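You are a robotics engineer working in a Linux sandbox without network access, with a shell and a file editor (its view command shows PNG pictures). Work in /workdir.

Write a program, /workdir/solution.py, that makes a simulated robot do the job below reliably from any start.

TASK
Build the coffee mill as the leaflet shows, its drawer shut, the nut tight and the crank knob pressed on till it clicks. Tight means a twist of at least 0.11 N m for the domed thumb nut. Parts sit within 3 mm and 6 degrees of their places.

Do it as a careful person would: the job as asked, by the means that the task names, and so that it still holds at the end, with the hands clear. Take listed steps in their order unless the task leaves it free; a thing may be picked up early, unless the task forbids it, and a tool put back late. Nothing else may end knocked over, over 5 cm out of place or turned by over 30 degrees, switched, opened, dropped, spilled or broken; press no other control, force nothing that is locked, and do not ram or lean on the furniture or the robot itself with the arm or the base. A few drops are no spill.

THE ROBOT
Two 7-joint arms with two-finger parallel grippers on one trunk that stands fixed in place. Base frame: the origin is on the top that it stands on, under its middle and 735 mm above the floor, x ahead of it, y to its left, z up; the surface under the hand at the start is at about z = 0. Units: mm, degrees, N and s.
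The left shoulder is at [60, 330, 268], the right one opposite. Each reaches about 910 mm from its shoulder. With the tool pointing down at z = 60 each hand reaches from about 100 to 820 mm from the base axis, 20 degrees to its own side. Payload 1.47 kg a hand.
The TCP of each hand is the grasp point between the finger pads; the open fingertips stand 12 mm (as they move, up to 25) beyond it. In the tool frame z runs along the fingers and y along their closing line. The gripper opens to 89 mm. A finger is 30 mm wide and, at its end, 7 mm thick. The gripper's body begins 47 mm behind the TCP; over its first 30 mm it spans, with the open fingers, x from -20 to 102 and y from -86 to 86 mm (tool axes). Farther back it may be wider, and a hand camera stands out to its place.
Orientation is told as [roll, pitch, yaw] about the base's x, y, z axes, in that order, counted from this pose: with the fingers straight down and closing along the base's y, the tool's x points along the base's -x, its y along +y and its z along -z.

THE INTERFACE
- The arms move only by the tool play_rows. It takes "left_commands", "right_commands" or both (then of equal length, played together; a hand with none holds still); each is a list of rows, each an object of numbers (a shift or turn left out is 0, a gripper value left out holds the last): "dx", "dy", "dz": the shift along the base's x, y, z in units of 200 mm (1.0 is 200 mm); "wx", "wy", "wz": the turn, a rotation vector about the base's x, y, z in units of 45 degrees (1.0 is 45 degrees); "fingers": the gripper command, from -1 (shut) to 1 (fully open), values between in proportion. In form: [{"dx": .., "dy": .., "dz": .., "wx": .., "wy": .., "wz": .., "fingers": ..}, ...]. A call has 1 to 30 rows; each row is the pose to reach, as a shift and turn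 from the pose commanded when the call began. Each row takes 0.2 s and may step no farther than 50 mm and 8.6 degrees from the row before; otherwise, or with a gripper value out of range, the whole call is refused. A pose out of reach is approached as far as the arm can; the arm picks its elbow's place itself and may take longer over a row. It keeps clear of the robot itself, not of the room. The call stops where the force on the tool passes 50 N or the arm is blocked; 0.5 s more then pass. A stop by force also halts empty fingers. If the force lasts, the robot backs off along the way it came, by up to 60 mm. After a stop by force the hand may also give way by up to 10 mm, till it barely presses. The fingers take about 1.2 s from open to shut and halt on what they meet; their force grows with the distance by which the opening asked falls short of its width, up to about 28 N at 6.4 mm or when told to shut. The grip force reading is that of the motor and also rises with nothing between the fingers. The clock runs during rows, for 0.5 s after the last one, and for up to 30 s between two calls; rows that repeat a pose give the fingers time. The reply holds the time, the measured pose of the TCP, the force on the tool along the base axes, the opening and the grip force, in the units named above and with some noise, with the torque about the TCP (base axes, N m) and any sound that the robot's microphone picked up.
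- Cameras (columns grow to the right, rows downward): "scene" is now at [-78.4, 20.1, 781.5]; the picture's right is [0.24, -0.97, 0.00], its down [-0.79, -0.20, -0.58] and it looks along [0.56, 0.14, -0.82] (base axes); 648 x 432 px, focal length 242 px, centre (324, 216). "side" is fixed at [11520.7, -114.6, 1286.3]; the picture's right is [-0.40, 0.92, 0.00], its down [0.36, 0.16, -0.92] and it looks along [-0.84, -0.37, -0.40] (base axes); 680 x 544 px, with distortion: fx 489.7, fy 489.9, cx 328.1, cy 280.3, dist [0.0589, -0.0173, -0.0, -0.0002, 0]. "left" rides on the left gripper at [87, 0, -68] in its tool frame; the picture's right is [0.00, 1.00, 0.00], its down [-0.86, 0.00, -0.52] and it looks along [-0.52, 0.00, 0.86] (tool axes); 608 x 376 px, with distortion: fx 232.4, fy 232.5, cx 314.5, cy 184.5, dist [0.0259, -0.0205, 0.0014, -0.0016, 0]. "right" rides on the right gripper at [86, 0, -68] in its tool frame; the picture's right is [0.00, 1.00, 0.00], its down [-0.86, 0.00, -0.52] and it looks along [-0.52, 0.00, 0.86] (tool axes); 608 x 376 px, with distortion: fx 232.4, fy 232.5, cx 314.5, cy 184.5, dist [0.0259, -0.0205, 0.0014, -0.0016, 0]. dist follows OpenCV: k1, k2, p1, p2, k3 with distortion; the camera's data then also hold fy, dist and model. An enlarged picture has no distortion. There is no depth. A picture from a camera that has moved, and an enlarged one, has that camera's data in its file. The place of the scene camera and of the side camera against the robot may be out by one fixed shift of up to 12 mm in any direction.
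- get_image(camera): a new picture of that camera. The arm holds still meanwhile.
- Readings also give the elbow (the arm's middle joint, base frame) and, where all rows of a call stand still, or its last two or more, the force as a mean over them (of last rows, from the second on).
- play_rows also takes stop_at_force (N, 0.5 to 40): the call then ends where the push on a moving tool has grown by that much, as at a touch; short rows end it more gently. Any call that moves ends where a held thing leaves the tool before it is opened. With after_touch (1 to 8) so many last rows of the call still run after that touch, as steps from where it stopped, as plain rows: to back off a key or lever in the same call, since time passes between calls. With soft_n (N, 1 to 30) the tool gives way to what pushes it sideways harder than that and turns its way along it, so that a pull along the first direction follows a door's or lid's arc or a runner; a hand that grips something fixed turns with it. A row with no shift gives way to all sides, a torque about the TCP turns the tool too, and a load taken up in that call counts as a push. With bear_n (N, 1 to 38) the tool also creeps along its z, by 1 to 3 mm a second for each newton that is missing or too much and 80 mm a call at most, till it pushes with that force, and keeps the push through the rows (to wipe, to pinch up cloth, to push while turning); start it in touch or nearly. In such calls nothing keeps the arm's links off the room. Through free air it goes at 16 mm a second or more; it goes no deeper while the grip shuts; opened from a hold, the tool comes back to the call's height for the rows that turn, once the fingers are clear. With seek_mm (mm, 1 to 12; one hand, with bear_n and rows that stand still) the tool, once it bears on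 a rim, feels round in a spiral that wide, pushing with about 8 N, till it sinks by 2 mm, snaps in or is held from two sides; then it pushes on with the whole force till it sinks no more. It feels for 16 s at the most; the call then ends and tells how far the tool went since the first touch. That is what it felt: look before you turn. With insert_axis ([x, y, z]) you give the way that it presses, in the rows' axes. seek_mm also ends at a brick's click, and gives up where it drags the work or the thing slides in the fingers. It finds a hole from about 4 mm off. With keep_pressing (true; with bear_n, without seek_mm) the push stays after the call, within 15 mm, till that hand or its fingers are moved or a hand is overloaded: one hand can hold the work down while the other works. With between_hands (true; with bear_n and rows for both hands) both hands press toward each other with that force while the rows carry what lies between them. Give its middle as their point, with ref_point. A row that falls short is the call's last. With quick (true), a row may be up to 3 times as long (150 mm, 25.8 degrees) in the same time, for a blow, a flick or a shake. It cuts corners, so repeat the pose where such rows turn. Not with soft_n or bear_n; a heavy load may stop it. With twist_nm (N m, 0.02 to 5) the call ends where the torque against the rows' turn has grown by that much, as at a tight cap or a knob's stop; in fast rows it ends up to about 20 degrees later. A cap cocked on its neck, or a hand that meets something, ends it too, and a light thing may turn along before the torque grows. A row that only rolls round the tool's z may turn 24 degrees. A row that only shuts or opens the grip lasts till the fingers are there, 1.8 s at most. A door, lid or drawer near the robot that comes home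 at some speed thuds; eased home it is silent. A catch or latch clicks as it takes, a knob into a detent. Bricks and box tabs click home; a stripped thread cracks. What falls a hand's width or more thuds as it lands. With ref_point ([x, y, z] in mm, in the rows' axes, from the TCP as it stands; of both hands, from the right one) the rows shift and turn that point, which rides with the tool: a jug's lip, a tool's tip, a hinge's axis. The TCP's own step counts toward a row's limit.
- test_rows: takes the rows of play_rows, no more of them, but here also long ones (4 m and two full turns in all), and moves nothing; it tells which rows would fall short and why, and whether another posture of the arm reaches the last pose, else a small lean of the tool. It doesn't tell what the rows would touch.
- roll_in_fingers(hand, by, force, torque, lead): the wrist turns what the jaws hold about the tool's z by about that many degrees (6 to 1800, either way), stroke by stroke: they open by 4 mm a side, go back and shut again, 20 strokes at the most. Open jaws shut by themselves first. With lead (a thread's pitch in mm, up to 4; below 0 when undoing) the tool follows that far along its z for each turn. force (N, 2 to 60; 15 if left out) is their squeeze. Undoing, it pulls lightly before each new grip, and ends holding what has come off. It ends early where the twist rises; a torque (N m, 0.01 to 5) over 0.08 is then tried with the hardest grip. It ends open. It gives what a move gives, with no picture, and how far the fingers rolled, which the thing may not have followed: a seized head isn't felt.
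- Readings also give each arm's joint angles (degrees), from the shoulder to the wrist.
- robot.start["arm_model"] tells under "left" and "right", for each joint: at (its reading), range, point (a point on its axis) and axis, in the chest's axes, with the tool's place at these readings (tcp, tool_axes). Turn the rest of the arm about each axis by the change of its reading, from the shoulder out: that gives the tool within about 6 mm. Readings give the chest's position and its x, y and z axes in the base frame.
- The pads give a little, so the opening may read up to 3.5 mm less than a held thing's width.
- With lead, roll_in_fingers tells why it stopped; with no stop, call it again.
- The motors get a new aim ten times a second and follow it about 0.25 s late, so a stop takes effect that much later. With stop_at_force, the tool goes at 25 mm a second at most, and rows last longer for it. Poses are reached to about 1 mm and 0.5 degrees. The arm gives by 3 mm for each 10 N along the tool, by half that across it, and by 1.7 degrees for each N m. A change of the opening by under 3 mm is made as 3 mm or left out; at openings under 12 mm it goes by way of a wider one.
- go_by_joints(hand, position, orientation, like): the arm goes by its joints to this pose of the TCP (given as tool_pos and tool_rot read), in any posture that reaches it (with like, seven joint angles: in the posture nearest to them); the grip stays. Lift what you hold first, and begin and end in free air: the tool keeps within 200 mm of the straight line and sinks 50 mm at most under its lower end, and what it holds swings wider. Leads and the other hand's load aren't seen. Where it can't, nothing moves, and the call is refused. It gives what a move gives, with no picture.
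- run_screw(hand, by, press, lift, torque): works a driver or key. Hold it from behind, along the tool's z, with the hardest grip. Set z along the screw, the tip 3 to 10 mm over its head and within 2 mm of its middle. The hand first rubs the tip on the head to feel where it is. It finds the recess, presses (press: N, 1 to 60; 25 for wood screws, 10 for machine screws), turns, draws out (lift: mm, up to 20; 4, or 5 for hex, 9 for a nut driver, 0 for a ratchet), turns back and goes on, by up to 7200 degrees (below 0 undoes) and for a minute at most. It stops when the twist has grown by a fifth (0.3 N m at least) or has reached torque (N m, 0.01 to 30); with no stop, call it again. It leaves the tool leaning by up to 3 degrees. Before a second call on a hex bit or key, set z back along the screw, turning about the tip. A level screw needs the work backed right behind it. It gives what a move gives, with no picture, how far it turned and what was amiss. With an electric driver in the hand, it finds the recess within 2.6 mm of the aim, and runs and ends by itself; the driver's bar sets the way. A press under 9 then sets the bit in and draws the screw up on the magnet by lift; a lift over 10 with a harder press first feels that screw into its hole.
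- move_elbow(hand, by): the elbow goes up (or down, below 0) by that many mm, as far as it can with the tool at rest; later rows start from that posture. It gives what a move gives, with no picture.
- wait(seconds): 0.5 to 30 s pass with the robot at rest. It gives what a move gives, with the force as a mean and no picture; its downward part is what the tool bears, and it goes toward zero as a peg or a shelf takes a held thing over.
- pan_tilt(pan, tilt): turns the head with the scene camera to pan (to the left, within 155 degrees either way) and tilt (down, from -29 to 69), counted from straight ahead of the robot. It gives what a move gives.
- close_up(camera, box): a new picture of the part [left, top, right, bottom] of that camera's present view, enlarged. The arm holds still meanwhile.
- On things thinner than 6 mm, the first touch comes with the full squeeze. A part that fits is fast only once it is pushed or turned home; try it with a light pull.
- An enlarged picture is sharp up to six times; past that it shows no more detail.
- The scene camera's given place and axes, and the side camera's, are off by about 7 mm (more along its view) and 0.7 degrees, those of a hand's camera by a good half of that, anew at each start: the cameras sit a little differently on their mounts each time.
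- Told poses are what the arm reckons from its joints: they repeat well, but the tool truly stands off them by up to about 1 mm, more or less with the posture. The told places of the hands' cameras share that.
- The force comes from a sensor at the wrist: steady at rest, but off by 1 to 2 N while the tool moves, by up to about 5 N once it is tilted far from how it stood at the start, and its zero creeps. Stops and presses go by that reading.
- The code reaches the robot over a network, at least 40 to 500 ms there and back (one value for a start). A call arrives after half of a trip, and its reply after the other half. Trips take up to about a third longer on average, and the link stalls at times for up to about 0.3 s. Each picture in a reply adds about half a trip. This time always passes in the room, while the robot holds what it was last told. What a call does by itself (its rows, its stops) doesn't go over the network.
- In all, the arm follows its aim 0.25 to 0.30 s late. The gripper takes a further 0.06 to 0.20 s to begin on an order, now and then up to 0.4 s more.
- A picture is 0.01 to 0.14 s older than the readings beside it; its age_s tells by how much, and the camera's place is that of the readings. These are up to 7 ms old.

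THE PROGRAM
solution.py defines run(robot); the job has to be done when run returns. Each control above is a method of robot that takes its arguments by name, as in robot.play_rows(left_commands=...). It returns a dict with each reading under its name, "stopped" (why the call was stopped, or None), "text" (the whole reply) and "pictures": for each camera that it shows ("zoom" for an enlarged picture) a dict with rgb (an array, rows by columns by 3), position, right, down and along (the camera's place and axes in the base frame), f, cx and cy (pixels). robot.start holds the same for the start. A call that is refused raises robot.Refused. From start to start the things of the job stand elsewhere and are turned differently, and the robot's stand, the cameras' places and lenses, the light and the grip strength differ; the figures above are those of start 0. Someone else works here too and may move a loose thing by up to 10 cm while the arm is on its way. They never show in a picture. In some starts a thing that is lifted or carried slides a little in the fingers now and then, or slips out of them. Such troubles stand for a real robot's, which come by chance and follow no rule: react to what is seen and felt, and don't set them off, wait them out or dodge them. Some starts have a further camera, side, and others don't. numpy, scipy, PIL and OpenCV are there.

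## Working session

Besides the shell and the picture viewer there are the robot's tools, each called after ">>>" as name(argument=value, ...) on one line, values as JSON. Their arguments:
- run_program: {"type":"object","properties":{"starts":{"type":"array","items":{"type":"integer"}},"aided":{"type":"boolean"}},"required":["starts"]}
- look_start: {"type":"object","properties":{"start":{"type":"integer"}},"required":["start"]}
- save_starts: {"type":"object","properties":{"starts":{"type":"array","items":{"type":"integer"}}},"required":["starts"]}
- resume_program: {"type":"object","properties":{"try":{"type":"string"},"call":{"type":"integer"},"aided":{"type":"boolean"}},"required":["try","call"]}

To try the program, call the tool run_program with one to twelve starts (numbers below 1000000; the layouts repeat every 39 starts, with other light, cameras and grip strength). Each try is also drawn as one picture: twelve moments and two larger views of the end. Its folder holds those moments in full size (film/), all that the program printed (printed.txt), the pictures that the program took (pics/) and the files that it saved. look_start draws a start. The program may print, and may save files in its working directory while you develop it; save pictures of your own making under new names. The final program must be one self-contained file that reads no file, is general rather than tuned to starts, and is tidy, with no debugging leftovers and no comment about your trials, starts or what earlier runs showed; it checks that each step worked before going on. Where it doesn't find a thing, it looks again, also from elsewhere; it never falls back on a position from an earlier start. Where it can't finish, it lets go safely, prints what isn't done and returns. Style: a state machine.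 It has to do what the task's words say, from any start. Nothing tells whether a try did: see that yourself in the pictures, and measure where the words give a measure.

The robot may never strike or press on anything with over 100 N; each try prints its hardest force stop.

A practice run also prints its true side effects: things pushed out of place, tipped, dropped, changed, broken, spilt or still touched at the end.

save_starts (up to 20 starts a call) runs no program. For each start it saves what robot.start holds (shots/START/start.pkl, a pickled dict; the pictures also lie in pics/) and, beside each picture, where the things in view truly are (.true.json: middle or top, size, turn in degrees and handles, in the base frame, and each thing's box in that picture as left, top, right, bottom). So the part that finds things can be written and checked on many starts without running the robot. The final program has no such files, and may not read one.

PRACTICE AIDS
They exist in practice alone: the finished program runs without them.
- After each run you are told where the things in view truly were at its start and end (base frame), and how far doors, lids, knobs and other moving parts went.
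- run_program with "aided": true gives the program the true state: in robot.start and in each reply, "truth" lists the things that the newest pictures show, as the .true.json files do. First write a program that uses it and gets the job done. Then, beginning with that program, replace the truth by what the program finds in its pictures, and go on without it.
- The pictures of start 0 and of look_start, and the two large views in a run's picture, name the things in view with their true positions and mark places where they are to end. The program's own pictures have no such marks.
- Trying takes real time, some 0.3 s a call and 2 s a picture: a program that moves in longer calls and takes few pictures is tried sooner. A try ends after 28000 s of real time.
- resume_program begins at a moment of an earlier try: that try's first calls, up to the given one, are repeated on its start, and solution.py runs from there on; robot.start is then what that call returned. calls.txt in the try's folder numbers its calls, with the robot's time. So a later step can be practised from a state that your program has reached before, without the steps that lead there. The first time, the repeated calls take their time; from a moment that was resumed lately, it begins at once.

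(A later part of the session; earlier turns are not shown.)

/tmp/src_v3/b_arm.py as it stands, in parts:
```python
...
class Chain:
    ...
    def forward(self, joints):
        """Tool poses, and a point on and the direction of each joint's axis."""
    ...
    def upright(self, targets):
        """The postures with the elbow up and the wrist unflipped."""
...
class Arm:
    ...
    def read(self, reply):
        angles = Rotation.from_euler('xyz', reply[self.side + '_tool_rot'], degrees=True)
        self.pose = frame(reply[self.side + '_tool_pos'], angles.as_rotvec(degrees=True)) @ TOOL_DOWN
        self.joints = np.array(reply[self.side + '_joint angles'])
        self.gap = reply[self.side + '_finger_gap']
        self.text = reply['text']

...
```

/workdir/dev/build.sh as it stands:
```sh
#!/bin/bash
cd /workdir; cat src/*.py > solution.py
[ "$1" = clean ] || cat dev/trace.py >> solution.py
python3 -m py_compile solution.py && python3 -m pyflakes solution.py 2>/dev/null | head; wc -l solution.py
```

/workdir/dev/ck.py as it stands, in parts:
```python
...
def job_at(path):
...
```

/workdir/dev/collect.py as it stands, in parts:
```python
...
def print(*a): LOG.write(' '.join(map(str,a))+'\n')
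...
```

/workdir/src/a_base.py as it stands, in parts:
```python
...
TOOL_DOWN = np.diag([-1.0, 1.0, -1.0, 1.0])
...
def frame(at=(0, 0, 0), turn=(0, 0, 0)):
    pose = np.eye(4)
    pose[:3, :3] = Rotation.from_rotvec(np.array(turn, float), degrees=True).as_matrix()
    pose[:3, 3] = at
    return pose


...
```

```bash
cd /workdir && sed -n 330,620p src/i_job.py; tail -40 runs/053_start654/calls.txt
```

```text
        self.planners[hand].failed.pop()
        hand.load, hand.load_pose, hand.load_gap = name, inverse(grasp) @ pose, hand.gap
        self.exits[hand] = hand.lifted(grasp)
        if hand.feel(self.exits[hand], 5, 5):
            hand.feel(grasp, 5)
            self.let_go(hand, task.opening)
            raise Trouble(f'the {name} is caught on something')
        del self.exits[hand]
        return State.ALIGN if task.is_final else State.SET_ASIDE

    def see_load(self):
        pose, agreement = self.eye.load()
        if agreement < self.least_agreement() - 0.1:
            raise Trouble(f'the {self.part} is not seen well in the fingers')
        self.hand.load_pose = pose

    def set_aside(self, height=45):
        hand, place = self.hand, self.task.place
        tool = shifted(place @ inverse(hand.load_pose), height * Z)
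        hand.travel(tool)
        self.exits[hand] = tool
        hand.feel(shifted(tool, -(height + 6) * Z), 3, 2.5)
        self.bench[hand.load] = place
        self.let_go(hand, self.task.opening)
        return State.LOCATE

    def tool_for(self, height):
        """The tool pose that has the held part this far before its home, in line with its guide."""
        name, seat, home = self.part, PARTS[self.part].seat, self.home(self.part)
        pose = placed(self.task.place, home[:3, 3]) if PARTS[name].is_round else home
        if seat.guide == 'spindle':
            off_axis = (carry(self.bench['spindle'], SPINDLE_TIP - 5 * Z) - home[:3, 3]) * (1, 1, 0)
            share = np.interp(height, (self.task.lift + 8, seat.entry - 18), (0, 1)) if seat.centred else 1
            pose = shifted(pose, share * off_axis)
        if seat.guide == 'crank':
            pose = shifted(pose, (carry(self.bench['crank'], PIN_TIP) - home[:3, 3]) * (1, 1, 0))
        if name == 'crank':
            pose = pose @ spun(wrapped(heading(self.bench['spindle'][:3, 0]), 90) * Z)
        return shifted(pose, height * self.way_out()) @ inverse(self.hand.load_pose)

    def way_out(self):
        return self.bench['case'][:3, :3] @ PARTS[self.part].seat.back

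    def height_left(self):
        return (self.hand.pose - self.tool_for(0))[:3, 3] @ self.way_out()

    def align(self):
        """Measures the held part and its guide from where the camera sees both; brings the part before the guide."""
        hand, seat = self.hand, PARTS[self.part].seat
        hover = self.tool_for(seat.arrive)
        eye = (hover @ self.eye.mount)[:3, 3]
        forward = unit((hover[:3, 3] - eye) * (1, 1, 0))
        axes = forward, np.cross(forward, Z), Z
        shifts = grid(np.arange(-160, 121, 20), np.arange(-120, 121, 40), (0, 30, 70, 120)) @ axes
        poses = np.array([shifted(hover, shift) for shift in shifts])
        slant = from_vertical(eye + shifts - carry(self.bench[seat.guide], LANDMARKS[seat.guide]).mean(0))
        costs = 150 * (1 - self.eye.share_in_view(poses, seat.guide)) + 0.5 * slant + 0.1 * norm(shifts)
        costs += hand.toll(*hand.chain.upright(poses))
        hand.travel(*poses[np.argsort(costs)[:4]])
        self.see_load()
        self.see_case()
        if seat.guide == 'spindle':
            self.see_spindle()
        if seat.guide == 'crank':
            self.see_crank()
        hand.travel(self.tool_for(seat.arrive))
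        return State.INSERT

    def insert(self):
        """Feels the part into its home; where it catches, it draws back a little and tries to the side."""
        hand, seat, lift, out = self.hand, PARTS[self.part].seat, self.task.lift, self.way_out()
        self.exits[hand] = self.tool_for(seat.arrive)
        across = hand.goal[:3, 1] - (hand.goal[:3, 1] @ out) * out
        sides = np.array([np.cross(unit(across), out), unit(across)])
        if seat.is_level:
            sides *= [[0.8 * np.sign(sides[0, 2])], [0.55]]
        if hand.feel(self.tool_for(seat.entry + 5), 5, 5):
            raise Trouble(f'the {self.part} met something above its place')
        centre, caught_at, pecks = np.zeros(3), seat.entry + 2, list(PECKS)
        enough = lift + 2 if lift else seat.past
        while pecks:
            offset = centre + pecks.pop(0) @ sides
            start, end = caught_at + 3, lift if lift else -4
            heights = np.linspace(start, end, int((start - end) / 2) + 1)
            way = [shifted(self.tool_for(height), offset) for height in heights]
            hand.settle(way[0], 0.6 if start < seat.entry else 1.4)
            touched = hand.play(way[1:], stop_at_force=4)
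            if touched and seat.is_level and enough < self.height_left() < caught_at - 1.5:
                touched = hand.feel(way[-1], 4, 2)
            height = self.height_left()
            if not touched or height < min(enough, caught_at - 1.5):
                break
            hand.move(shifted(hand.goal, 3 * out))
            if height < caught_at - 4:
                centre, pecks = offset, PECKS[1:]
            caught_at = height
        else:
            raise Trouble(f'the {self.part} caught {caught_at:.0f} mm before its place')
        home = shifted(hand.goal @ hand.load_pose, -height * out)
        if self.part == 'crank':
            turn = wrapped(180 - heading(home[:3, 0])) * Z
            hand.move(*(turned_about(hand.goal, home[:3, 3], share * turn) for share in np.linspace(0, 1, 9)[1:]))
            home = turned_about(home, home[:3, 3], turn)
        self.fix(self.part, shifted(home, height * out) if seat.is_level else home)
        self.let_go(hand, self.task.opening)
        return State.CHECK

    def check(self):
        """Sees whether the part sits in its place; if not, it is a loose part again."""
        name, seat = self.part, PARTS[self.part].seat
        allowed = seat.let_go[1] + 8 if seat.is_level else 12 if name == 'knob' else 3.5
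        stands_out = self.see_seated(name)
        if stands_out is None:
            self.forget(name)
            raise Trouble(f'the {name} is not seen on the mill')
        if stands_out > allowed:
            del self.built[name]
            raise Trouble(f'the {name} has not gone home')
        return self.step_done()

    # ------------------------------------------------------------ states that fasten

    def shut(self):
        """Pushes the drawer by its knob till a picture shows it home. The closed hand leans outward, and rises with
        the sagging front."""
        hand, stands_out = self.hand, self.see_seated('drawer')
        if stands_out is None:
            raise Trouble('the drawer is not seen in the case')
        if stands_out < 2.3:
            return self.step_done()
        home = self.home('drawer')
        out = -home[:3, 1]
        tips = placed(pointing_down(heading(out) + 180, 18), carry(home, DRAWER_KNOB - 10 * Z))
        end = tips @ frame((15, 0, -finger_reach(0)))
        sag = carry(home, DRAWER_KNOB)[2] - carry(self.bench['drawer'], DRAWER_KNOB)[2]
        start = shifted(end, (stands_out + 10) * out - 1.5 * np.clip(sag, 0, 9) * Z)
        hand.grip(0)
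        hand.travel(start @ frame(-STAND_OFF * Z))
        self.reach_in(hand, start, 0)
        way = [shifted(end, max(left, min(stands_out, 12)) * out) for left in (stands_out - 20, 0)]
        if not hand.move(*way, step=4, stop_at_force=4):
            hand.feel(shifted(end, -3 * out), 3, 1.5)
        self.fix('drawer', home)
        hand.move(shifted(hand.goal, 12 * out))
        self.let_go(hand, 40)
        return self.again(State.SHUT)

    def over_nut(self, turn=0.0):
        """Brings the open fingers round the nut."""
        rest = self.bench.keys() - {'nut'}
        pose = self.from_above(self.bench['nut'][:3, 3] + 4 * Z, 22, rest, turn)
        self.hand.grip(40)
        self.hand.travel(pose @ frame(-STAND_OFF * Z))
        return pose

    def tighten(self):
        """One hand holds the crank's end as a loose fork, the other rolls the nut down."""
        hand, helper = self.hand, self.helper
        self.view_crank()
        hand.park()
        crank = self.bench['crank']
        end = carry(crank, (CRANK_ARM + 2, 0, 0))
        forks = np.array([placed(pointing_down(heading(crank[:3, 0]) + 180 + yaw, tilt), end) @ frame(-8 * Z)
                          for yaw in range(-30, 31, 10) for tilt in (52, 62, 72)])
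        fork = helper.choose(forks, 50, None, norm(turn_between(forks[10], forks)) / 6)
        helper.grip(50)
        helper.travel(fork @ frame(-STAND_OFF * Z))
        self.reach_in(helper, fork, 50)
        helper.grip(23)
        self.bench['other hand'] = helper.pose
        self.reach_in(hand, self.over_nut(), 40)
        for _ in range(6):
            hand.roll(1800, force=15, torque=TWIST, lead=1)
            if 'rose to the torque' in hand.text:
                break
        else:
            raise Trouble('the nut does not get tight')
        self.fix('crank', self.level_crank())
        self.fix('nut', shifted(self.home('nut'), -THREAD_DEPTH * Z))
        self.release_crank()
        stands_out = self.see_seated('nut', THREAD_DEPTH)
        if stands_out is None or stands_out > THREAD_DEPTH / 2:
            raise Trouble('the nut is not seen down on the crank')
        return self.step_done()

    def release_crank(self):
        self.hand.grip(40)
        self.back_out(self.hand)
        self.hand.park()
        self.bench.pop('other hand', None)
        self.let_go(self.helper, 50)
        self.helper.park()

    def click(self):
        """Squeezes the knob and the crank's end together, so that the loose case takes no force."""
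        hand = self.hand
        self.view_crank()
        middle = carry(self.bench['crank'], PIN_TIP) * (1, 1, 0) + (self.home('crank')[2, 3] + CLICKED_HEIGHT / 2) * Z
        poses = np.array([placed(pointing_down(yaw, 90) @ spun(side * Z), middle) @ frame(-8 * Z)
                          for yaw in range(0, 360, 10) for side in (-90, 90)])
        pose = hand.choose(poses, 80)
        hand.grip(80)
        hand.travel(pose @ frame(-STAND_OFF * Z))
        self.reach_in(hand, pose, 80)
        hand.grip(50)
        hand.grip(0)
        clicked = 'snap' in hand.text or 'click' in hand.text or abs(hand.gap - CLICKED_HEIGHT) < 0.5
        is_missing = hand.gap < CLICKED_HEIGHT - 5
        self.let_go(hand, 80)
        if is_missing:
            self.forget('knob')
            self.todo.insert(0, 'put on the knob')
            raise Trouble('the knob is not on its pin')
        if not clicked:
            raise Trouble('the knob did not click')
        return self.step_done()

    def aim(self):
        """Takes the tight nut, turns the crank till it points along the case's x, and sets the spindle upright."""
        hand = self.hand
        self.view_crank()
        case, crank = self.bench['case'], self.bench['crank']
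        turn = wrapped(heading(case[:3, 0]) - heading(crank[:3, 0]) + 90) - 90
        lean, miss = ((carry(crank, point) - carry(case, point)) * (1, 1, 0) for point in ((0, 0, 0), PIN_TIP))
        if max(norm(lean), norm(miss)) < 1.3 + 0.2 * self.attempts:
            return self.step_done()
        nut = self.over_nut(turn)
        self.reach_in(hand, nut, 40)
        hand.grip(0)
        hand.move(*(turned_about(nut, nut[:3, 3], share * turn * Z) for share in (1 / 3, 2 / 3, 1)))
        hand.settle(shifted(hand.goal, -lean - SPINDLE_PLAY * case[:3, 0]), 0.6)
        self.turn_crank(shifted(turned_about(crank, nut[:3, 3], turn * Z), -lean))
        self.let_go(hand, 40)
        return self.again(State.AIM)

    # ------------------------------------------------------------ states that clear up

    def free_hands(self):
        if self.helper in self.exits and self.hand is self.builder:
            self.release_crank()
        if self.hand in self.exits and not self.hand.load:
            self.hand.grip(min(self.hand.gap + 10, FULL_GAP))
        self.back_out(self.hand)

    def recover(self):
        """Gets the hands free, and goes on from what is known."""
        hand = self.hand
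        if 'case' not in self.bench:
            return State.FIND_BOARD
        if isinstance(self.trouble, Slipped):
            self.last_seen[hand.load], hand.load = self.trouble_spot, None
            hand.grip(self.task.opening)
            self.back_out(hand)
            if self.task.is_final and norm((self.trouble_spot - self.home(self.part)[:3, 3])[:2]) < 50:
                return State.CHECK
        self.free_hands()
        if hand.load:
            self.task.setbacks += 1
            if self.task.is_final and self.task.setbacks < 3 and not isinstance(self.trouble, (CaseMoved, Twisted)):
                return State.ALIGN
            self.put_down()
        return State.FIND_CASE if isinstance(self.trouble, CaseMoved) or not self.is_surveyed else State.REVIEW

    def put_down(self):
        """Sets the held part on a free spot, with the hand tilted as it was when it took it."""
        hand, task = self.hand, self.task
        turn = placed(task.origin @ task.grasp @ hand.load_pose, (0, 0, 0))
        spots = self.planners[hand].free_spots(hand.load)
        spot = spots[task.setbacks % len(spots)]
        places = np.array([resting(SHAPES[hand.load], spin @ turn, spot, BOARD_HEIGHT) for spin in SPINS])
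        tool = hand.choose(places @ inverse(hand.load_pose), task.opening, self.bench.keys() - set(GROUND))
        task.place = tool @ hand.load_pose
        self.set_aside(100)
        self.forget(task.name)

    def finish(self):
        """Puts down what is still held and takes the hands away."""
        self.free_hands()
        if self.hand.load:
            self.put_down()
        self.hand.park()


def run(robot):
    Job(robot).run()
359 679.5 s play_rows
360 680.5 s play_rows
361 681.7 s play_rows
362 682.6 s play_rows
363 683.6 s play_rows
364 684.6 s play_rows
365 685.6 s play_rows
366 686.8 s play_rows
367 687.8 s play_rows
368 688.8 s play_rows
369 689.7 s play_rows
370 690.7 s play_rows
371 691.8 s play_rows
372 692.7 s play_rows
373 693.9 s wait
374 694.1 s close_up
375 696.0 s wait
376 696.2 s close_up
377 698.2 s wait
378 698.4 s close_up
379 700.2 s wait
380 700.4 s close_up
381 717.4 s play_rows
382 718.6 s play_rows
383 719.6 s play_rows
384 720.6 s play_rows
385 721.8 s play_rows
386 722.9 s play_rows
387 723.9 s play_rows
388 724.9 s play_rows
389 726.2 s play_rows
390 727.4 s play_rows
391 728.7 s play_rows
392 729.9 s play_rows
393 731.0 s play_rows
394 732.2 s play_rows
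395 733.4 s play_rows
396 734.5 s play_rows
397 735.7 s play_rows
398 736.8 s play_rows
```

```bash
cd /workdir && echo 2 > dev/until.txt && dev/build.sh && cat dev/trace.py | head -150; ls runs/053_start654 runs/053_start654/film
```

```text
2252 solution.py
# dev only: logging, overlays and checkpoints round the real program
import pickle,time,os,sys,traceback,glob
np.set_printoptions(suppress=True,precision=2,linewidth=250)
_T0=time.time(); _LOG=open('log.txt','w',1); _N=[0,0,0.0]; _TRUTH={}; _print=print
_TN={'grounds drawer':'drawer','mill spindle':'spindle','cone burr':'cone','ring burr':'ring burr','bean hopper':'hopper','copper hopper lid':'lid','setting ring':'setting ring','mill crank':'crank','domed thumb nut':'nut','wooden crank knob':'knob','coffee mill leaflet':'easel','inlaid mill case':'case','coffee mill board':'board'}
def log(*a): _LOG.write(' '.join(map(str,a))+'\n')
def print(*a):
    log('##',*a)
    if str(a[0]).startswith(("Not done","The coffee")): _print(str(a[0])[:60])
def _r(v,n=1): return '['+' '.join(('%.'+str(n)+'f')%x for x in np.ravel(v))+']'
def _p(P): return _r(P[:3,3])+' y%.1f t%.1f'%(heading(P[:3,0]),from_vertical(P[:3,2]))
class _Spy:
    def __init__(s,robot,start): s.r,s.Refused,s.start=robot,robot.Refused,start
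    def __getattr__(s,name):
        def f(**kw):
            try: r=getattr(s.r,name)(**kw)
            except s.Refused as e: log('   REFUSED',name,e); raise
            finally: _N[0]+=1
            if 'pictures' in r and name in('close_up','get_image'):
                _TRUTH.clear(); _TRUTH.update({_TN.get(t['name'],t['name']):t for t in r.get('truth') or []})
            if name in('play_rows','go_by_joints','roll_in_fingers') or name=='wait' and ('heard' in r['text'] or r['stopped']):
                h=kw.get('hand') or ('right' if 'right_commands' in kw else 'left'); _N[2]=r['time']
                extra=[l for l in r['text'].split('\n') if l and not l.startswith(('time','left_','right_','chest','head pan','stopped')) and 'joints allow' not in l and 'stops so far' not in l]
                st=r['stopped']; st='' if not st else 'TOUCH' if 'as much as was asked' in st else st
                log('    %d %s %s%s%s t%.0f'%(_N[0],h[0],name[:4],len(kw.get(h+'_commands',[])) or '','f' if 'stop_at_force' in kw else '',r['time']),_r(r[h+'_tool_pos']),_r(r[h+'_tool_rot'],0),'F',_r(r[h+'_force']),'g',r[h+'_finger_gap'],st,*extra)
            return r
        return f
_last={}
def _draw(pic,items,tag):
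    im=(255*(pic.rgb/255.)**0.7).astype(np.uint8)
    for sh,pose in items:
        for u in pic.project(pic.outline(sh,pose)[0]): cv2.circle(im,tuple(np.round(u*16).astype(int).tolist()),14,(0,255,255),-1,cv2.LINE_AA,4)
    im=np.ascontiguousarray(im[::-1,::-1,::-1])
    cv2.putText(im,tag,(4,18),0,.6,(0,0,0),3); cv2.putText(im,tag,(4,18),0,.6,(0,255,255),1)
    os.makedirs('v',exist_ok=True); cv2.imwrite('v/%03d.jpg'%_N[1],im)
_shoot=Eye.shoot
def _shoot2(self,*a,**k):
    p=_shoot(self,*a,**k); _N[1]+=1; _last['pic']=p; h=self.hand
    _last['ctx']=dict(rgb=p.rgb.astype(np.uint8),f=p.focal,cx=p.centre[0]+.5,cy=p.centre[1]+.5,tool=h.pose,gap=h.gap,mount=self.mount,bench=dict(self.bench),load=h.load,load_pose=h.load_pose,load_gap=h.load_gap,truth=dict(_TRUTH),side=h.side)
    os.makedirs('k',exist_ok=True); pickle.dump(_last['ctx'],open('k/%03d.pkl'%_N[1],'wb')); return p
Eye.shoot=_shoot2
def _watch(method,name_of,shape_of=None):
    f=getattr(Eye,method)
    def g(self,*a,**k):
        t=time.process_time(); before=self.hand.load_pose; out=f(self,*a,**k); pose,agr=out[:2]; name=name_of(self,a)
        world=self.hand.pose@pose if method=='load' else pose; o=''
        if method=='load': d=pose@inverse(before); o='moved %s %s'%(_r(carry(d,(0,0,20))-(0,0,20)),_r(turn_between(np.eye(4),d)))
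        if name in _TRUTH: T=_TRUTH[name]; o+=' | err %s true y%s t%s'%(_r(middle_of(name,world)-T['centre']),T['yaw'],T['tilt'])
        log('  P%d %s %s %.2f'%(_N[1],method,name,agr),_p(world),o,'%.1fs'%(time.process_time()-t))
        _draw(_last['pic'],[(shape_of or SHAPES[name],world)],'%d %s %s %.2f'%(_N[1],method,name,agr))
        pickle.dump(dict(_last['ctx'],method=method,name=name,args=a,out=out),open('k/%03d.pkl'%_N[1],'wb')); return out
    setattr(Eye,method,g)
_watch('board',lambda s,a:'rim'); _watch('case',lambda s,a:'case',CASE_TOP); _watch('spindle',lambda s,a:'spindle'); _watch('crank',lambda s,a:'crank')
_watch('load',lambda s,a:s.hand.load); _watch('seated',lambda s,a:a[0]); _watch('loose',lambda s,a:a[0])
_cand=Eye.candidates
def _cand2(self,picture,name,*a):
    out=_cand(self,picture,name,*a)
    if len(a)==1 or len(a[0])>1: log('  P%d candidates'%_N[1],name,*['%.2f %s t%.0f'%(m,_r(middle_of(name,p),0),from_vertical(p[:3,2])) for m,p in out[:4]],'true',_TRUTH.get(name,{}).get('centre'),_TRUTH.get(name,{}).get('tilt')); _draw(picture,[(SHAPES[name],p) for m,p in out[:4]],'%d candidates %s'%(_N[1],name))
    return out
Eye.candidates=_cand2
def _state(st):
    f=getattr(Job,st.name.lower())
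    def g(self,*a):
        os.makedirs('c',exist_ok=True)
        class P(pickle.Pickler):
            def persistent_id(s,o): return 'robot' if o is self.robot else None
        try:
            snap=dict(state=st.name,bench=dict(self.bench),built=self.built,last_seen=self.last_seen,todo=self.todo,part=self.part,task=self.task and {**vars(self.task),'hand':self.task.hand.side},side=self.builder.side,working=self.hand.side,mount=self.eyes[self.builder].is_calibrated and self.eyes[self.builder].mount,hands={h.side:{k:v for k,v in vars(h).items() if k in('goal','load','load_pose','load_gap')} for h in self.hands},exits={h.side:p for h,p in self.exits.items()},pics=_N[1])
            pickle.dump(snap,open('c/%04d_%s.pkl'%(_N[0],st.name),'wb'))
        except Exception as e: log('no checkpoint',e)
        log('%s %s call %d t%.0f real %.0f cpu %.0f'%(st.name,self.part,_N[0],_N[2],time.time()-_T0,time.process_time()))
        out=f(self,*a)
        if st is State.PLAN and out is State.PICK:
            t=self.task; G=self.bench[t.name]@t.grasp; Q=t.place@t.grasp
            log('  plan',t.hand.side,t.name,'final' if t.is_final else 'aside','tilt %.0f>%.0f'%tuple(np.degrees(np.arctan2(-P[2,0],-P[2,2])) for P in(G,Q)),'lift',t.lift,'w',t.width,t.opening,t.blockers,'at',_r(G[:3,3],0),'to',_r(Q[:3,3],0))
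        if st is State.SURVEY: log('  survey',*['%s %s'%(n,_r(middle_of(n,self.bench[n])[:2],0)) for n in PARTS if n in self.bench])
        return out
    setattr(Job,st.name.lower(),g)
for _s in State: _state(_s)
_follow=Hand.follow; _DROP=set(); _rng=np.random.default_rng(int(os.getcwd().split('start')[-1]))
def _follow2(self,way,target):
    if self.load in _DROP and len(way)>5:
        _DROP.discard(self.load); k=int(len(way)*_rng.uniform(.25,.7)); P=self.chain.forward(way[k:k+3])[0]
        _follow(self,way[:k+1],P[0]); name,self.load=self.load,None
        v=unit((P[-1]-P[0])[:3,3])*18; w=unit(turn_between(P[0],P[-1]))*4
        self.play([shifted(turned_about(P[0],P[0][:3,3],w*i),v*i) for i in (1,2)],self.gap+14); self.call('wait',seconds=1); self.load=name
        raise Slipped('TEST DROP of the '+name)
    return _follow(self,way,target)
Hand.follow=_follow2
def run(robot):
    if os.path.exists('/workdir/dev/drop.txt'): _DROP.update(PARTS)
    start=dict(robot.start); s=int(os.getcwd().split('start')[-1]); state=State.FIND_BOARD; ck=None
    if 'arm_model' not in start or os.path.exists('/workdir/dev/resume.txt') and start['time']>0:
        ck=[l for l in open('/workdir/dev/resume.txt').read().split() if f'start{s}/' in l][0]
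        first=os.path.join(os.path.dirname(os.path.dirname(ck)),'start.pkl')
        d=pickle.load(open(first,'rb')); start={**d,**robot.wait(seconds=0.5),'pictures':d['pictures']}; _N[0]=int(os.path.basename(ck)[:4])+1
    pickle.dump(start,open('start.pkl','wb'))
    job=Job(_Spy(robot,start))
    if ck:
        c=pickle.load(open(ck,'rb')); state=State[c['state']]; job.bench.update(c['bench']); job.built.update(c['built']); job.last_seen=c['last_seen']; job.is_surveyed=True; job.todo=c['todo']; job.part=c['part']
        H={h.side:h for h in job.hands}; job.task=c['task'] and Plan(**{**c['task'],'hand':H[c['task'].get('hand',c['side'])]}); job.builder,job.helper=sorted(job.hands,key=lambda h:h.side!=c['side']); job.hand=H[c.get('working',c['side'])]
        for k,v in c['hands'].items(): vars(H[k]).update(v)
        job.exits={H[k]:v for k,v in c['exits'].items()}
        if c['mount'] is not False and c['mount'] is not None: job.eyes[job.builder].mount=c['mount']; job.eyes[job.builder].is_calibrated=True
    if os.path.exists('/workdir/dev/until.txt'):
        n=int(open('/workdir/dev/until.txt').read()); del job.todo[max(0,n-len(STEPS)+len(job.todo)):]
    try: job.run(state)
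    except Exception: log(traceback.format_exc()); _print(traceback.format_exc()[-600:])
    log('END t%.0f real %.0f cpu %.0f'%(_N[2],time.time()-_T0,time.process_time()))
runs/053_start654:
calls.txt
film
film.png
pics
printed.txt
solution.py

runs/053_start654/film:
00_0s.png
01_18s.png
02_33s.png
03_114s.png
04_139s.png
05_205s.png
06_240s.png
07_308s.png
08_378s.png
09_480s.png
10_601s.png
11_737s.png
```

>>> run_program(starts=[654], aided=true)

```text
start 654: the program ran to its end; ended at 791 s after 399 calls; force stops 0; side effects: none; picture: runs/054_start654/film.png
truly, at the start (base frame, mm): grounds drawer middle [261.0, -223.0, 34.0], turned 173.0 degrees; mill spindle middle [385.0, -108.0, 73.0], turned 0.0 degrees; cone burr middle [252.0, -118.0, 22.0], turned -120.0 degrees; ring burr middle [257.0, -330.0, 24.0], turned -172.0 degrees; bean hopper middle [703.0, -148.0, 31.0], turned -44.0 degrees; copper hopper lid middle [879.0, -115.0, 21.0], turned -47.0 degrees; setting ring middle [676.0, -278.0, 13.0], turned -179.0 degrees; mill crank middle [624.0, -381.0, 22.0], turned -1.0 degrees; domed thumb nut middle [616.0, -265.0, 19.0], turned 60.0 degrees; wooden crank knob middle [593.0, -315.0, 21.0], turned -9.0 degrees; coffee mill leaflet middle [545.0, 63.0, 142.0], turned 0.0 degrees; inlaid mill case middle [545.0, -152.0, 58.0], turned 0.0 degrees
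truly, at the end (base frame, mm): grounds drawer middle [261.0, -223.0, 34.0], turned 173.0 degrees; mill spindle middle [385.0, -108.0, 73.0], turned 0.0 degrees; cone burr middle [252.0, -118.0, 22.0], turned -120.0 degrees; ring burr middle [257.0, -330.0, 24.0], turned -172.0 degrees; bean hopper middle [703.0, -148.0, 31.0], turned -44.0 degrees; copper hopper lid middle [879.0, -115.0, 21.0], turned -47.0 degrees; setting ring middle [676.0, -278.0, 13.0], turned -179.0 degrees; mill crank middle [624.0, -381.0, 22.0], turned -1.0 degrees; domed thumb nut middle [616.0, -265.0, 19.0], turned 60.0 degrees; wooden crank knob middle [593.0, -315.0, 21.0], turned -9.0 degrees
Not done: put in the drawer; shut the drawer
```

```bash
cd /workdir && grep -n "PLAN\|PICK\|plan \|REFUSED\|##" runs/054_start654/log.txt | head -30; awk '/^PLAN/{c++} c>=1 && c<=2' runs/054_start654/log.txt | cut -c1-420 | head -90
```

```text
18:PLAN None call 24 t40 real 99 cpu 57
50:PLAN crank call 84 t188 real 414 cpu 195
81:PLAN ring burr call 124 t262 real 490 cpu 211
82:  plan right knob aside tilt -7>-7 lift 0.0 w 27.0 47.0 [] at [592 -319 39] to [449 -293 39]
83:PICK knob call 124 t262 real 515 cpu 237
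111:## PICK: a pose was out of reach
131:PLAN knob call 171 t345 real 604 cpu 246
132:  plan right knob aside tilt -7>-7 lift 0.0 w 27.0 47.0 [] at [592 -319 39] to [449 -293 39]
133:PICK knob call 171 t345 real 623 cpu 265
143:## PICK: a pose was out of reach
158:PLAN knob call 195 t391 real 675 cpu 270
159:  plan right knob aside tilt -7>-7 lift 0.0 w 27.0 47.0 [] at [592 -319 39] to [449 -293 39]
160:PICK knob call 195 t391 real 692 cpu 287
170:## PICK: a pose was out of reach
185:PLAN knob call 219 t434 real 742 cpu 292
186:  plan right knob aside tilt -7>-7 lift 0.0 w 27.0 47.0 [] at [592 -319 39] to [449 -293 39]
187:PICK knob call 219 t434 real 759 cpu 309
196:## PICK: a pose was out of reach
211:PLAN knob call 242 t476 real 808 cpu 313
212:  plan right knob aside tilt -7>-7 lift 0.0 w 27.0 47.0 [] at [592 -319 39] to [449 -293 39]
213:PICK knob call 242 t476 real 828 cpu 333
222:## PICK: a pose was out of reach
237:PLAN knob call 265 t521 real 878 cpu 338
238:  plan right knob aside tilt -7>-7 lift 0.0 w 27.0 47.0 [] at [592 -319 39] to [449 -293 39]
239:PICK knob call 265 t521 real 898 cpu 357
248:## PICK: a pose was out of reach
263:PLAN knob call 288 t565 real 947 cpu 362
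264:  plan right knob aside tilt -7>-7 lift 0.0 w 27.0 47.0 [] at [592 -319 39] to [449 -293 39]
265:PICK knob call 288 t565 real 965 cpu 380
274:## PICK: a pose was out of reach
PLAN None call 24 t40 real 99 cpu 57
LOCATE crank call 24 t40 real 99 cpu 57
    25 r go_b t74 [547.3 -378.7 325.6] [-0 20 -180] F [0.3 0.1 0.1] g 42.0 
  P7 candidates crank 0.78 [762 -384 20] t90 0.78 [771 -402 11] t90 0.77 [765 -399 11] t90 0.77 [447 -402 11] t90 true [624.0, -381.0, 22.0] 0
  P8 loose crank 0.53 [797.4 -394.2 20.0] y179.9 t90.1  | err [134.9 -0.7 -2.0] true y-1.0 t0 0.7s
  P9 loose crank 0.49 [733.8 -386.2 11.0] y-0.1 t89.9  | err [148.4 -17.7 -11.0] true y-1.0 t0 0.9s
  P10 loose crank 0.47 [801.2 -386.3 11.0] y180.0 t89.9  | err [138.6 -17.8 -11.0] true y-1.0 t0 0.9s
  P11 loose crank 0.42 [414.2 -386.2 11.0] y-0.1 t89.9  | err [-171.2 -17.7 -11.0] true y-1.0 t0 0.9s
    36 r go_b t114 [755.4 -379.8 166.2] [0 -10 -30] F [-0.1 0.1 -0.2] g 42.0 
  P13 loose crank 0.48 [798.1 -391.7 20.3] y-179.8 t105.3  | err [135.6 1.2 -5.5] true y-1.0 t0 0.9s
  P14 loose crank 0.39 [722.5 -382.0 9.0] y-2.0 t0.0  | err [137.1 -2.3 -0.5] true y-1.0 t0 0.9s
  P15 loose crank 0.37 [804.2 -381.9 20.0] y-179.8 t90.0  | err [141.6 11.5 -2.0] true y-1.0 t0 0.9s
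  P16 loose crank 0.42 [707.1 -390.0 -6.8] y0.5 t102.9  | err [121.7 3.5 -29.3] true y-1.0 t0 0.9s
    47 r go_b t134 [546.4 -380.0 326.1] [0 20 180] F [0.6 0.0 0.0] g 42.0 
  P17 candidates crank 0.83 [711 -384 20] t90 0.79 [765 -399 11] t90 0.79 [768 -402 11] t90 0.78 [765 -384 20] t90 true [624.0, -381.0, 22.0] 0
  P18 loose crank 0.54 [748.3 -393.8 20.0] y180.0 t90.1  | err [85.7 -0.3 -2.0] true y-1.0 t0 0.9s
  P19 loose crank 0.47 [799.1 -386.0 11.0] y-180.0 t89.9  | err [136.6 -17.5 -11.0] true y-1.0 t0 0.8s
  P20 loose crank 0.48 [724.1 -386.1 11.0] y0.1 t89.9  | err [138.7 -17.5 -11.0] true y-1.0 t0 1.0s
  P21 loose crank 0.52 [726.1 -393.9 20.0] y0.1 t90.1  | err [140.6 -0.3 -2.0] true y-1.0 t0 0.7s
  P22 loose crank 1.00 [586.6 -378.5 9.0] y-0.6 t0.0  | err [1.1 2.1 -0.5] true y-1.0 t0 1.8s
  P23 loose crank 1.00 [586.6 -378.5 9.0] y-0.6 t0.0  | err [1.1 2.1 -0.5] true y-1.0 t0 1.6s
  P24 loose crank 0.45 [663.3 -379.1 9.0] y179.5 t0.0  | err [0.7 2.2 -0.5] true y-1.0 t0 1.6s
    64 r go_b t188 [621.4 -376.7 167.5] [-0 -10 -30] F [0.6 0.1 0.0] g 42.0 
  P26 loose crank 0.87 [585.8 -380.1 9.0] y0.1 t0.0  | err [0.4 0.9 -0.5] true y-1.0 t0 0.8s
  P27 loose crank 0.88 [585.8 -380.2 9.0] y0.1 t0.1  | err [0.4 0.9 -0.5] true y-1.0 t0 0.7s
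  P28 loose crank 0.41 [661.8 -382.5 14.5] y179.1 t30.0  | err [-0.6 5.4 3.3] true y-1.0 t0 0.9s
  P29 loose crank 0.71 [585.4 -381.7 14.5] y-0.3 t30.0  | err [0.0 5.3 3.3] true y-1.0 t0 1.0s
  P30 loose crank 0.56 [587.4 -372.3 20.0] y-2.0 t90.0  | err [1.5 -5.1 -2.0] true y-1.0 t0 1.0s
  P31 loose crank 0.53 [586.9 -379.3 20.0] y-3.6 t90.0  | err [2.2 11.7 -2.0] true y-1.0 t0 0.9s
  P32 loose crank 0.88 [585.8 -380.1 9.0] y0.0 t0.1  | err [0.4 0.9 -0.5] true y-1.0 t0 1.7s
  P33 loose crank 0.61 [585.6 -381.7 14.5] y-0.4 t30.0  | err [0.2 5.3 3.3] true y-1.0 t0 1.8s
  P34 loose crank 0.43 [660.5 -382.4 14.5] y179.1 t30.0  | err [-1.9 5.4 3.3] true y-1.0 t0 1.6s
PLAN crank call 84 t188 real 414 cpu 195
LOCATE ring burr call 84 t188 real 414 cpu 195
    85 r go_b t227 [177.7 -329.9 325.7] [0 20 -180] F [0.5 -0.1 -0.4] g 42.0 
  P35 candidates ring burr 0.66 [258 -330 24] t180 0.63 [258 -330 24] t0 0.42 [252 -300 29] t90 0.39 [93 -292 20] t90 true [257.0, -330.0, 24.0] 0
  P36 loose ring burr 0.82 [258.1 -329.3 39.0] y179.1 t179.9  | err [1.1 0.7 -0.0] true y-172.0 t0 0.9s
  P37 loose ring burr 0.95 [257.6 -329.2 9.0] y-1.2 t0.1  | err [0.6 0.8 -0.0] true y-172.0 t0 0.9s
  P38 loose ring burr 0.46 [252.5 -314.2 28.7] y128.5 t84.7  | err [-2.8 30.7 6.1] true y-172.0 t0 0.9s
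  P39 loose ring burr 0.42 [83.5 -303.3 20.0] y-120.1 t90.1  | err [-167.9 40.6 -4.0] true y-172.0 t0 1.0s
    96 r play1 t243 [188.5 -329.8 315.5] [-2 18 172] F [0.3 -0.3 0.1] g 42.0 
    97 r play1 t244 [198.7 -329.0 295.2] [-4 16 164] F [0.3 -0.2 0.2] g 42.0 
    98 r play1 t245 [208.7 -328.5 275.4] [-6 14 157] F [0.2 -0.4 0.1] g 42.0 
    99 r play1 t246 [218.7 -327.3 254.9] [-6 12 150] F [0.2 -0.5 -0.3] g 42.0 
    100 r play1 t247 [228.5 -325.6 254.8] [-7 11 143] F [0.3 -0.3 -0.2] g 42.0 
    101 r play1 t248 [237.5 -324.3 254.6] [-7 9 136] F [0.3 -0.3 -0.1] g 42.0 
    102 r play1 t250 [245.9 -322.1 254.9] [-6 7 128] F [0.4 -0.4 0.1] g 42.0 
    103 r play1 t251 [254.0 -320.5 254.9] [-6 6 122] F [0.1 -0.2 -0.1] g 42.0 
    104 r play1 t252 [261.7 -318.2 255.1] [-5 5 114] F [0.1 -0.4 -0.1] g 42.0 
    105 r play1 t253 [267.8 -316.9 255.1] [-4 4 108] F [0.1 -0.2 -0.2] g 42.0 
    106 r play1 t254 [273.5 -314.1 255.4] [-3 4 101] F [0.6 -0.4 -0.1] g 42.0 
    107 r play1 t255 [278.9 -311.5 255.2] [-2 4 94] F [0.3 -0.3 -0.1] g 42.0 
    108 r play1 t256 [282.6 -309.0 235.1] [-1 4 86] F [0.3 -0.2 0.1] g 42.0 
    109 r play1 t257 [286.6 -306.6 215.2] [-1 4 80] F [0.4 -0.3 -0.2] g 42.0 
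    110 r play1 t258 [289.3 -304.3 195.2] [0 5 73] F [0.2 -0.5 0.0] g 42.0 
    111 r play1 t259 [290.9 -301.4 174.8] [1 6 65] F [0.3 -0.4 0.0] g 42.0 
    112 r play1 t260 [292.1 -298.8 155.5] [1 8 59] F [0.4 -0.4 -0.3] g 42.0 
    113 r play1 t261 [292.6 -296.6 134.9] [0 9 52] F [0.1 -0.3 -0.4] g 42.0 
    114 r play1 t262 [291.8 -294.0 134.9] [0 10 45] F [0.2 -0.4 -0.1] g 42.0 
  P41 loose ring burr 0.89 [256.9 -329.5 8.9] y-2.5 t0.1  | err [-0.1 0.5 -0.1] true y-172.0 t0 0.9s
  P42 loose ring burr 0.90 [256.9 -329.5 9.0] y-2.5 t0.1  | err [-0.1 0.5 -0.0] true y-172.0 t0 1.0s
  P43 loose ring burr 0.43 [248.7 -321.1 29.0] y65.7 t90.0  | err [3.3 -0.7 5.0] true y-172.0 t0 0.9s
  P44 loose ring burr 0.76 [257.3 -328.9 38.9] y179.6 t179.8  | err [0.3 1.1 -0.1] true y-172.0 t0 1.0s
```

```bash
cd /workdir && sed -n 81,160p runs/054_start654/log.txt | cut -c1-600; ls runs/054_start654/c | head -20; cat dev/ck.py
```

```text
PLAN ring burr call 124 t262 real 490 cpu 211
  plan right knob aside tilt -7>-7 lift 0.0 w 27.0 47.0 [] at [592 -319 39] to [449 -293 39]
PICK knob call 124 t262 real 515 cpu 237
    125 r play1 t302 [292.0 -294.0 134.9] [0 10 45] F [0.2 -0.2 -0.2] g 47.3 
    126 r play1 t304 [301.4 -293.0 123.0] [2 9 52] F [0.0 0.2 -0.3] g 47.3 
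    127 r play1 t305 [310.4 -290.7 123.2] [3 9 60] F [0.0 -0.2 0.1] g 47.3 
    128 r play1 t306 [319.9 -289.8 123.1] [4 7 67] F [-0.2 -0.3 0.5] g 47.3 
    129 r play1 t308 [329.5 -288.5 123.2] [5 6 74] F [0.0 0.0 0.1] g 47.3 
    130 r play1 t309 [338.9 -286.6 123.2] [6 5 81] F [0.1 -0.1 -0.1] g 47.3 
    131 r play1 t310 [349.0 -285.9 122.9] [6 4 88] F [0.2 -0.2 -0.1] g 47.3 
    132 r play1 t311 [358.2 -285.8 123.0] [6 2 96] F [-0.2 -0.2 -0.1] g 47.3 
    133 r play1 t312 [368.3 -284.9 123.4] [7 1 102] F [0.2 -0.2 -0.1] g 47.3 
    134 r play1 t314 [378.6 -284.7 123.0] [6 -0 110] F [0.0 -0.2 0.1] g 47.3 
    135 r play1 t315 [388.7 -284.5 123.2] [6 -1 117] F [-0.2 -0.3 -0.1] g 47.3 
    136 r play1 t316 [399.5 -284.7 123.3] [5 -2 124] F [0.0 -0.1 -0.1] g 47.3 
    137 r play1 t317 [409.3 -284.8 123.3] [4 -3 131] F [0.2 -0.1 0.1] g 47.3 
    138 r play1 t318 [419.5 -285.7 123.4] [3 -4 138] F [-0.1 0.0 0.1] g 47.3 
    139 r play1 t319 [430.2 -286.0 123.4] [2 -4 145] F [0.1 0.1 0.2] g 47.3 
    140 r play1 t320 [441.1 -287.2 123.4] [1 -4 152] F [0.2 -0.2 0.0] g 47.3 
    141 r play1 t322 [451.4 -287.9 123.7] [-0 -4 160] F [0.2 0.0 0.0] g 47.3 
    142 r play1 t323 [461.0 -290.1 123.0] [-1 -4 167] F [0.1 -0.3 -0.2] g 47.3 
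    143 r play1 t324 [471.7 -291.6 123.5] [-2 -4 174] F [0.1 -0.2 0.1] g 47.3 
    144 r play1 t325 [481.8 -293.5 123.5] [-3 -3 -179] F [0.3 0.0 -0.5] g 47.3 
    145 r play1 t326 [492.1 -294.7 123.5] [-4 -2 -172] F [0.6 -0.2 -0.3] g 47.3 
    146 r play1 t327 [502.6 -296.5 103.4] [-4 -1 -165] F [0.4 -0.1 0.0] g 47.3 
    147 r play1 t328 [512.1 -299.9 103.6] [-5 0 -158] F [0.2 0.0 0.0] g 47.3 
    148 r play1 t329 [522.6 -303.0 103.6] [-5 1 -151] F [0.1 -0.2 0.1] g 47.3 
    149 r play1 t330 [533.2 -305.3 103.3] [-5 2 -144] F [0.5 -0.2 -0.2] g 47.3 
    150 r play1 t331 [542.4 -309.2 104.2] [-5 3 -137] F [0.4 0.0 -0.4] g 47.3 
    151 r play1 t332 [544.2 -308.5 103.1] [-4 4 -135] F [0.3 -0.2 0.0] g 47.3  right hand out of reach, approached as far as the arm can: row 1 (row 1: joint 6, 7 at its end (1 is at the shoulder); short by 9.0 mm and 6.0 degrees)
## PICK: a pose was out of reach
RECOVER knob call 151 t332 real 576 cpu 242
REVIEW knob call 151 t332 real 576 cpu 242
    152 r play1 t333 [539.8 -307.3 123.1] [-2 5 -141] F [0.6 -0.4 -0.3] g 47.3 
    153 r play1 t335 [532.9 -306.3 142.9] [-0 7 -147] F [0.5 0.0 0.1] g 47.3 
    154 r play1 t336 [523.4 -305.4 162.9] [1 9 -153] F [0.5 -0.2 -0.1] g 47.3 
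    155 r play1 t337 [511.7 -306.1 182.6] [2 11 -160] F [0.4 -0.1 -0.1] g 47.3 
    156 r play1 t338 [497.4 -306.0 203.7] [2 14 -166] F [0.5 0.1 0.4] g 47.3 
    157 r play2 t339 [482.5 -307.5 223.2] [1 17 -173] F [0.4 0.0 0.2] g 47.3 
    158 r play2 t340 [464.3 -308.6 242.8] [-0 20 180] F [0.6 0.0 0.1] g 47.3 
    159 r play1 t341 [464.6 -309.1 263.0] [-0 20 180] F [0.6 -0.1 0.0] g 47.3 
    160 r play1 t342 [465.1 -308.6 283.4] [-0 20 180] F [0.2 0.3 0.1] g 47.3 
    161 r play1 t343 [464.8 -309.2 303.6] [-0 20 180] F [0.5 0.3 0.2] g 47.3 
    162 r play1 t344 [464.6 -308.5 323.0] [-0 20 180] F [0.5 0.1 0.1] g 47.3 
    163 r play1 t345 [464.7 -308.2 326.0] [-0 20 180] F [0.5 0.1 0.0] g 47.3 
  P45 loose setting ring 0.93 [676.9 -276.7 9.0] y0.6 t0.0  | err [0.9 1.3 0.1] true y-179.0 t0 0.8s
  P46 loose crank 0.88 [586.8 -378.9 9.0] y-0.7 t0.1  | err [1.4 1.7 -0.5] true y-1.0 t0 0.9s
  P47 loose nut 0.95 [617.5 -263.8 9.0] y0.0 t0.0  | err [1.5 1.2 0.0] true y60.0 t0 0.7s
  P48 loose knob 0.97 [596.1 -296.0 17.5] y-99.4 t77.4  | err [0.3 2.2 0.3] true y-9.0 t77 0.9s
CHOOSE knob call 171 t345 real 604 cpu 246
PLAN knob call 171 t345 real 604 cpu 246
  plan right knob aside tilt -7>-7 lift 0.0 w 27.0 47.0 [] at [592 -319 39] to [449 -293 39]
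PICK knob call 171 t345 real 623 cpu 265
    172 r play1 t374 [464.7 -308.3 325.9] [-0 20 180] F [0.5 0.2 0.1] g 47.3 
    173 r play1 t376 [478.6 -308.3 323.5] [2 18 -173] F [0.6 0.1 0.2] g 47.3 
    174 r play1 t377 [492.0 -308.7 304.1] [3 16 -166] F [0.7 0.2 0.2] g 47.3 
    175 r play1 t378 [504.7 -308.7 283.5] [4 15 -159] F [0.4 0.3 0.2] g 47.3 
    176 r play1 t379 [517.0 -309.7 263.4] [4 13 -152] F [0.3 0.0 0.5] g 47.3 
    177 r play1 t380 [529.1 -311.3 243.5] [4 11 -146] F [0.4 0.1 0.3] g 47.3 
    178 r play1 t382 [541.5 -313.0 224.6] [4 10 -140] F [0.4 0.1 0.3] g 47.3 
    179 r play1 t383 [550.8 -313.4 205.2] [4 9 -133] F [0.4 0.3 0.3] g 47.3 
    180 r play1 t384 [550.7 -314.0 204.6] [4 9 -133] F [0.5 0.2 0.1] g 47.3  right hand out of reach, approached as far as the arm can: row 1 (row 1: joint 6, 7 at its end (1 is at the shoulder); short by 23.0 mm and 7.0 degrees)
## PICK: a pose was out of reach
RECOVER knob call 180 t384 real 653 cpu 266
REVIEW knob call 180 t384 real 653 cpu 266
    181 r play1 t385 [541.1 -313.6 223.7] [4 10 -140] F [0.4 0.1 0.1] g 47.3 
    182 r play1 t386 [530.9 -313.0 243.7] [4 12 -146] F [0.3 0.2 0.4] g 47.3 
    183 r play1 t387 [520.3 -312.2 263.4] [4 13 -153] F [0.5 0.3 0.0] g 47.3 
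    184 r play1 t388 [508.9 -312.8 283.8] [4 15 -159] F [0.4 0.3 0.6] g 47.3 
    185 r play1 t389 [496.8 -312.8 303.8] [3 16 -166] F [0.4 0.3 0.4] g 47.3 
    186 r play1 t390 [484.4 -313.2 323.6] [2 18 -173] F [0.9 -0.1 -0.1] g 47.3 
    187 r play1 t391 [472.0 -313.2 325.2] [0 20 -180] F [0.4 0.5 0.2] g 47.3 
  P49 loose setting ring 0.92 [676.8 -277.0 9.0] y1.4 t0.0  | err [0.8 1.0 0.1] true y-179.0 t0 0.8s
  P50 loose crank 0.87 [586.7 -379.2 9.0] y-0.7 t0.1  | err [1.2 1.3 -0.5] true y-1.0 t0 0.9s
  P51 loose nut 0.95 [617.5 -264.3 9.0] y0.0 t0.0  | err [1.5 0.7 0.0] true y60.0 t0 0.7s
  P52 loose knob 0.98 [596.0 -296.2 17.5] y-99.5 t77.4  | err [0.2 1.9 0.3] true y-9.0 t77 0.8s
CHOOSE knob call 195 t391 real 675 cpu 270
PLAN knob call 195 t391 real 675 cpu 270
  plan right knob aside tilt -7>-7 lift 0.0 w 27.0 47.0 [] at [592 -319 39] to [449 -293 39]
PICK knob call 195 t391 real 692 cpu 287
0000_FIND_BOARD.pkl
0006_FIND_CASE.pkl
0012_SURVEY.pkl
0024_CHOOSE.pkl
0024_LOCATE.pkl
0024_PLAN.pkl
0084_LOCATE.pkl
0084_PLAN.pkl
0124_PICK.pkl
0124_PLAN.pkl
0151_RECOVER.pkl
0151_REVIEW.pkl
0171_CHOOSE.pkl
0171_PICK.pkl
0171_PLAN.pkl
0180_RECOVER.pkl
0180_REVIEW.pkl
0195_CHOOSE.pkl
0195_PICK.pkl
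0195_PLAN.pkl
exec(open('/workdir/dev/t15.py').read().split("if __name__")[0])
import glob
def job_at(path):
    path=glob.glob('/workdir/runs/'+path+'*')[0]; c=pickle.load(open(path,'rb')); R=Fake.__new__(Fake)
    R.start=pickle.load(open(os.path.dirname(os.path.dirname(path))+'/start.pkl','rb')); R.state={k:v for k,v in R.start.items() if k!='pictures'}; R.rows=0; R.state['stopped']=None
    R.ch={k:Chain(R.start['arm_model'][k],np.array(R.start['chest position'])) for k in('left','right')}
    job=Job(R); job.bench.update(c['bench']); job.built.update(c['built']); job.last_seen=c['last_seen']; job.todo=c['todo']; job.part=c['part']
    H={h.side:h for h in job.hands}; job.task=c['task'] and Plan(**{**c['task'],'hand':H[c['task'].get('hand',c['side'])]}); job.builder,job.helper=sorted(job.hands,key=lambda h:h.side!=c['side']); job.hand=H[c.get('working',c['side'])]
    for k,v in c['hands'].items(): vars(H[k]).update(v); R.put(k,H[k].goal); H[k].read(R.state)
    return job
```

```bash
cd /workdir && cat dev/t15.py | head -60; cat > /tmp/q.py <<'E'
exec(open('/workdir/dev/ck.py').read())
job=job_at('054_start654/c/0084_LOCATE')
h=job.hand
print(h.chain.limits)
def P(pos,rot): return frame(pos,Rotation.from_euler('xyz',rot,degrees=True).as_rotvec(degrees=True))@TOOL_DOWN
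for pos,rot in [((621.4,-376.7,167.5),(0,-10,-30)),((177.7,-329.9,325.7),(0,20,-180)),((188.5,-329.8,315.5),(-2,18,172)),((218.7,-327.3,254.9),(-6,12,150)),((291.8,-294,134.9),(0,10,45)),((542.4,-309.2,104.2),(-5,3,-137)),((464.7,-308.2,326),(0,20,180))]:
    j,r=h.chain.upright(P(pos,rot)[None]); print(pos,j,r,h.chain.forward(j)[1][0,4])
E
python3 /tmp/q.py
```

```text
exec(open('/workdir/dev/fake.py').read())
def true_bench(s):
    T=start_truth(s); board=frame(T['board']['centre'][:2]+[9],T['board']['yaw']*Z); b=Bench(table=np.eye(4))
    for k,v in ON_BOARD.items(): b[k]=board@v
    for n,p in PARTS.items():
        if n in T and n!='spindle': b[n]=resting(p.shape,spun((0 if p.is_round and n!='knob' else T[n]['yaw']-90*(n=='knob'))*Z)@p.attitudes[0],T[n]['centre'],9)
    return b
def tl(P): return int(round(np.degrees(np.arctan2(-P[2,0],-P[2,2]))))
if __name__=='__main__':
  for s in map(int,sys.argv[1:]):
    b=true_bench(s); R=Fake(s); H=Hand(R,'left' if b['case'][1,3]>0 else 'right',b); built={}; PL=Planner(H,built); o=[]; t=time.time()
    flip=spun(180*Z) if b['case'][0,0]>0 else np.eye(4)
    for n,part in PARTS.items():
        if n not in b: o.append(n+' unseen'); continue
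        S=b['case']@(flip if n in('crank','knob') else np.eye(4))@part.seat.pose
        seats=S@SPINS if part.is_round else S[None]
        for k in range(5):
            pl=PL.to_mill(n,seats,np.zeros(len(seats)))
            if pl and not pl.blockers: break
            m=pl.blockers[0] if pl else n; a=PL.aside(m)
            if a and a.blockers: m=a.blockers[0]; a=PL.aside(m)
            o.append('[%s %s %s]'%('blk' if pl else 'none',m,a and tl(b[m]@a.grasp)))
            if not a: break
            b[m]=a.place
        if pl: o.append('%s %d%s%s'%(n[:4],tl(b[n]@pl.grasp),'' if not pl.lift else '^%d'%pl.lift,'n' if pl.opening-pl.width<15 else '')+('>%d'%tl(pl.place@pl.grasp) if n=='knob' else ''))
        b[n]=S; built[n]=1
    print(s,H.side[0],*o,'%.0fs'%(time.time()-t),sep=' | ',flush=True)
[[-175. -116. -175.   -3. -175.  -95. -175.]
 [ 175.  118.  175.  181.  175.  178.  175.]]
(621.4, -376.7, 167.5) [[  -3.39   15.08    0.    110.84   -6.29   45.3  -149.31]] [ True] [ 509.11 -356.65  399.22]
(177.7, -329.9, 325.7) [[  0.26 -95.2    0.   155.32  -0.09  99.89   0.23]] [ True] [  21.88 -330.23  531.65]
(188.5, -329.8, 315.5) [[  2.82 -92.52   0.   156.71  -1.37  97.76  10.11]] [ True] [  39.65 -331.07  526.54]
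(218.7, -327.3, 254.9) [[  3.3  -88.08   0.   166.06  -1.5   88.71  32.53]] [ True] [  87.79 -328.47  477.49]
(291.8, -294, 134.9) [[ 13.39 -34.43   0.   162.44  -5.99  60.67 151.72]] [ True] [ 249.98 -284.86  389.61]
(542.4, -309.2, 104.2) [[  0.43  12.89   0.   122.61   7.95  45.96 -48.3 ]] [ True] [ 472.01 -326.97  352.04]
(464.7, -308.2, 326) [[  3.69 -30.05   0.   135.41  -1.55  54.69   4.36]] [ True] [ 309.09 -314.01  532.03]
```

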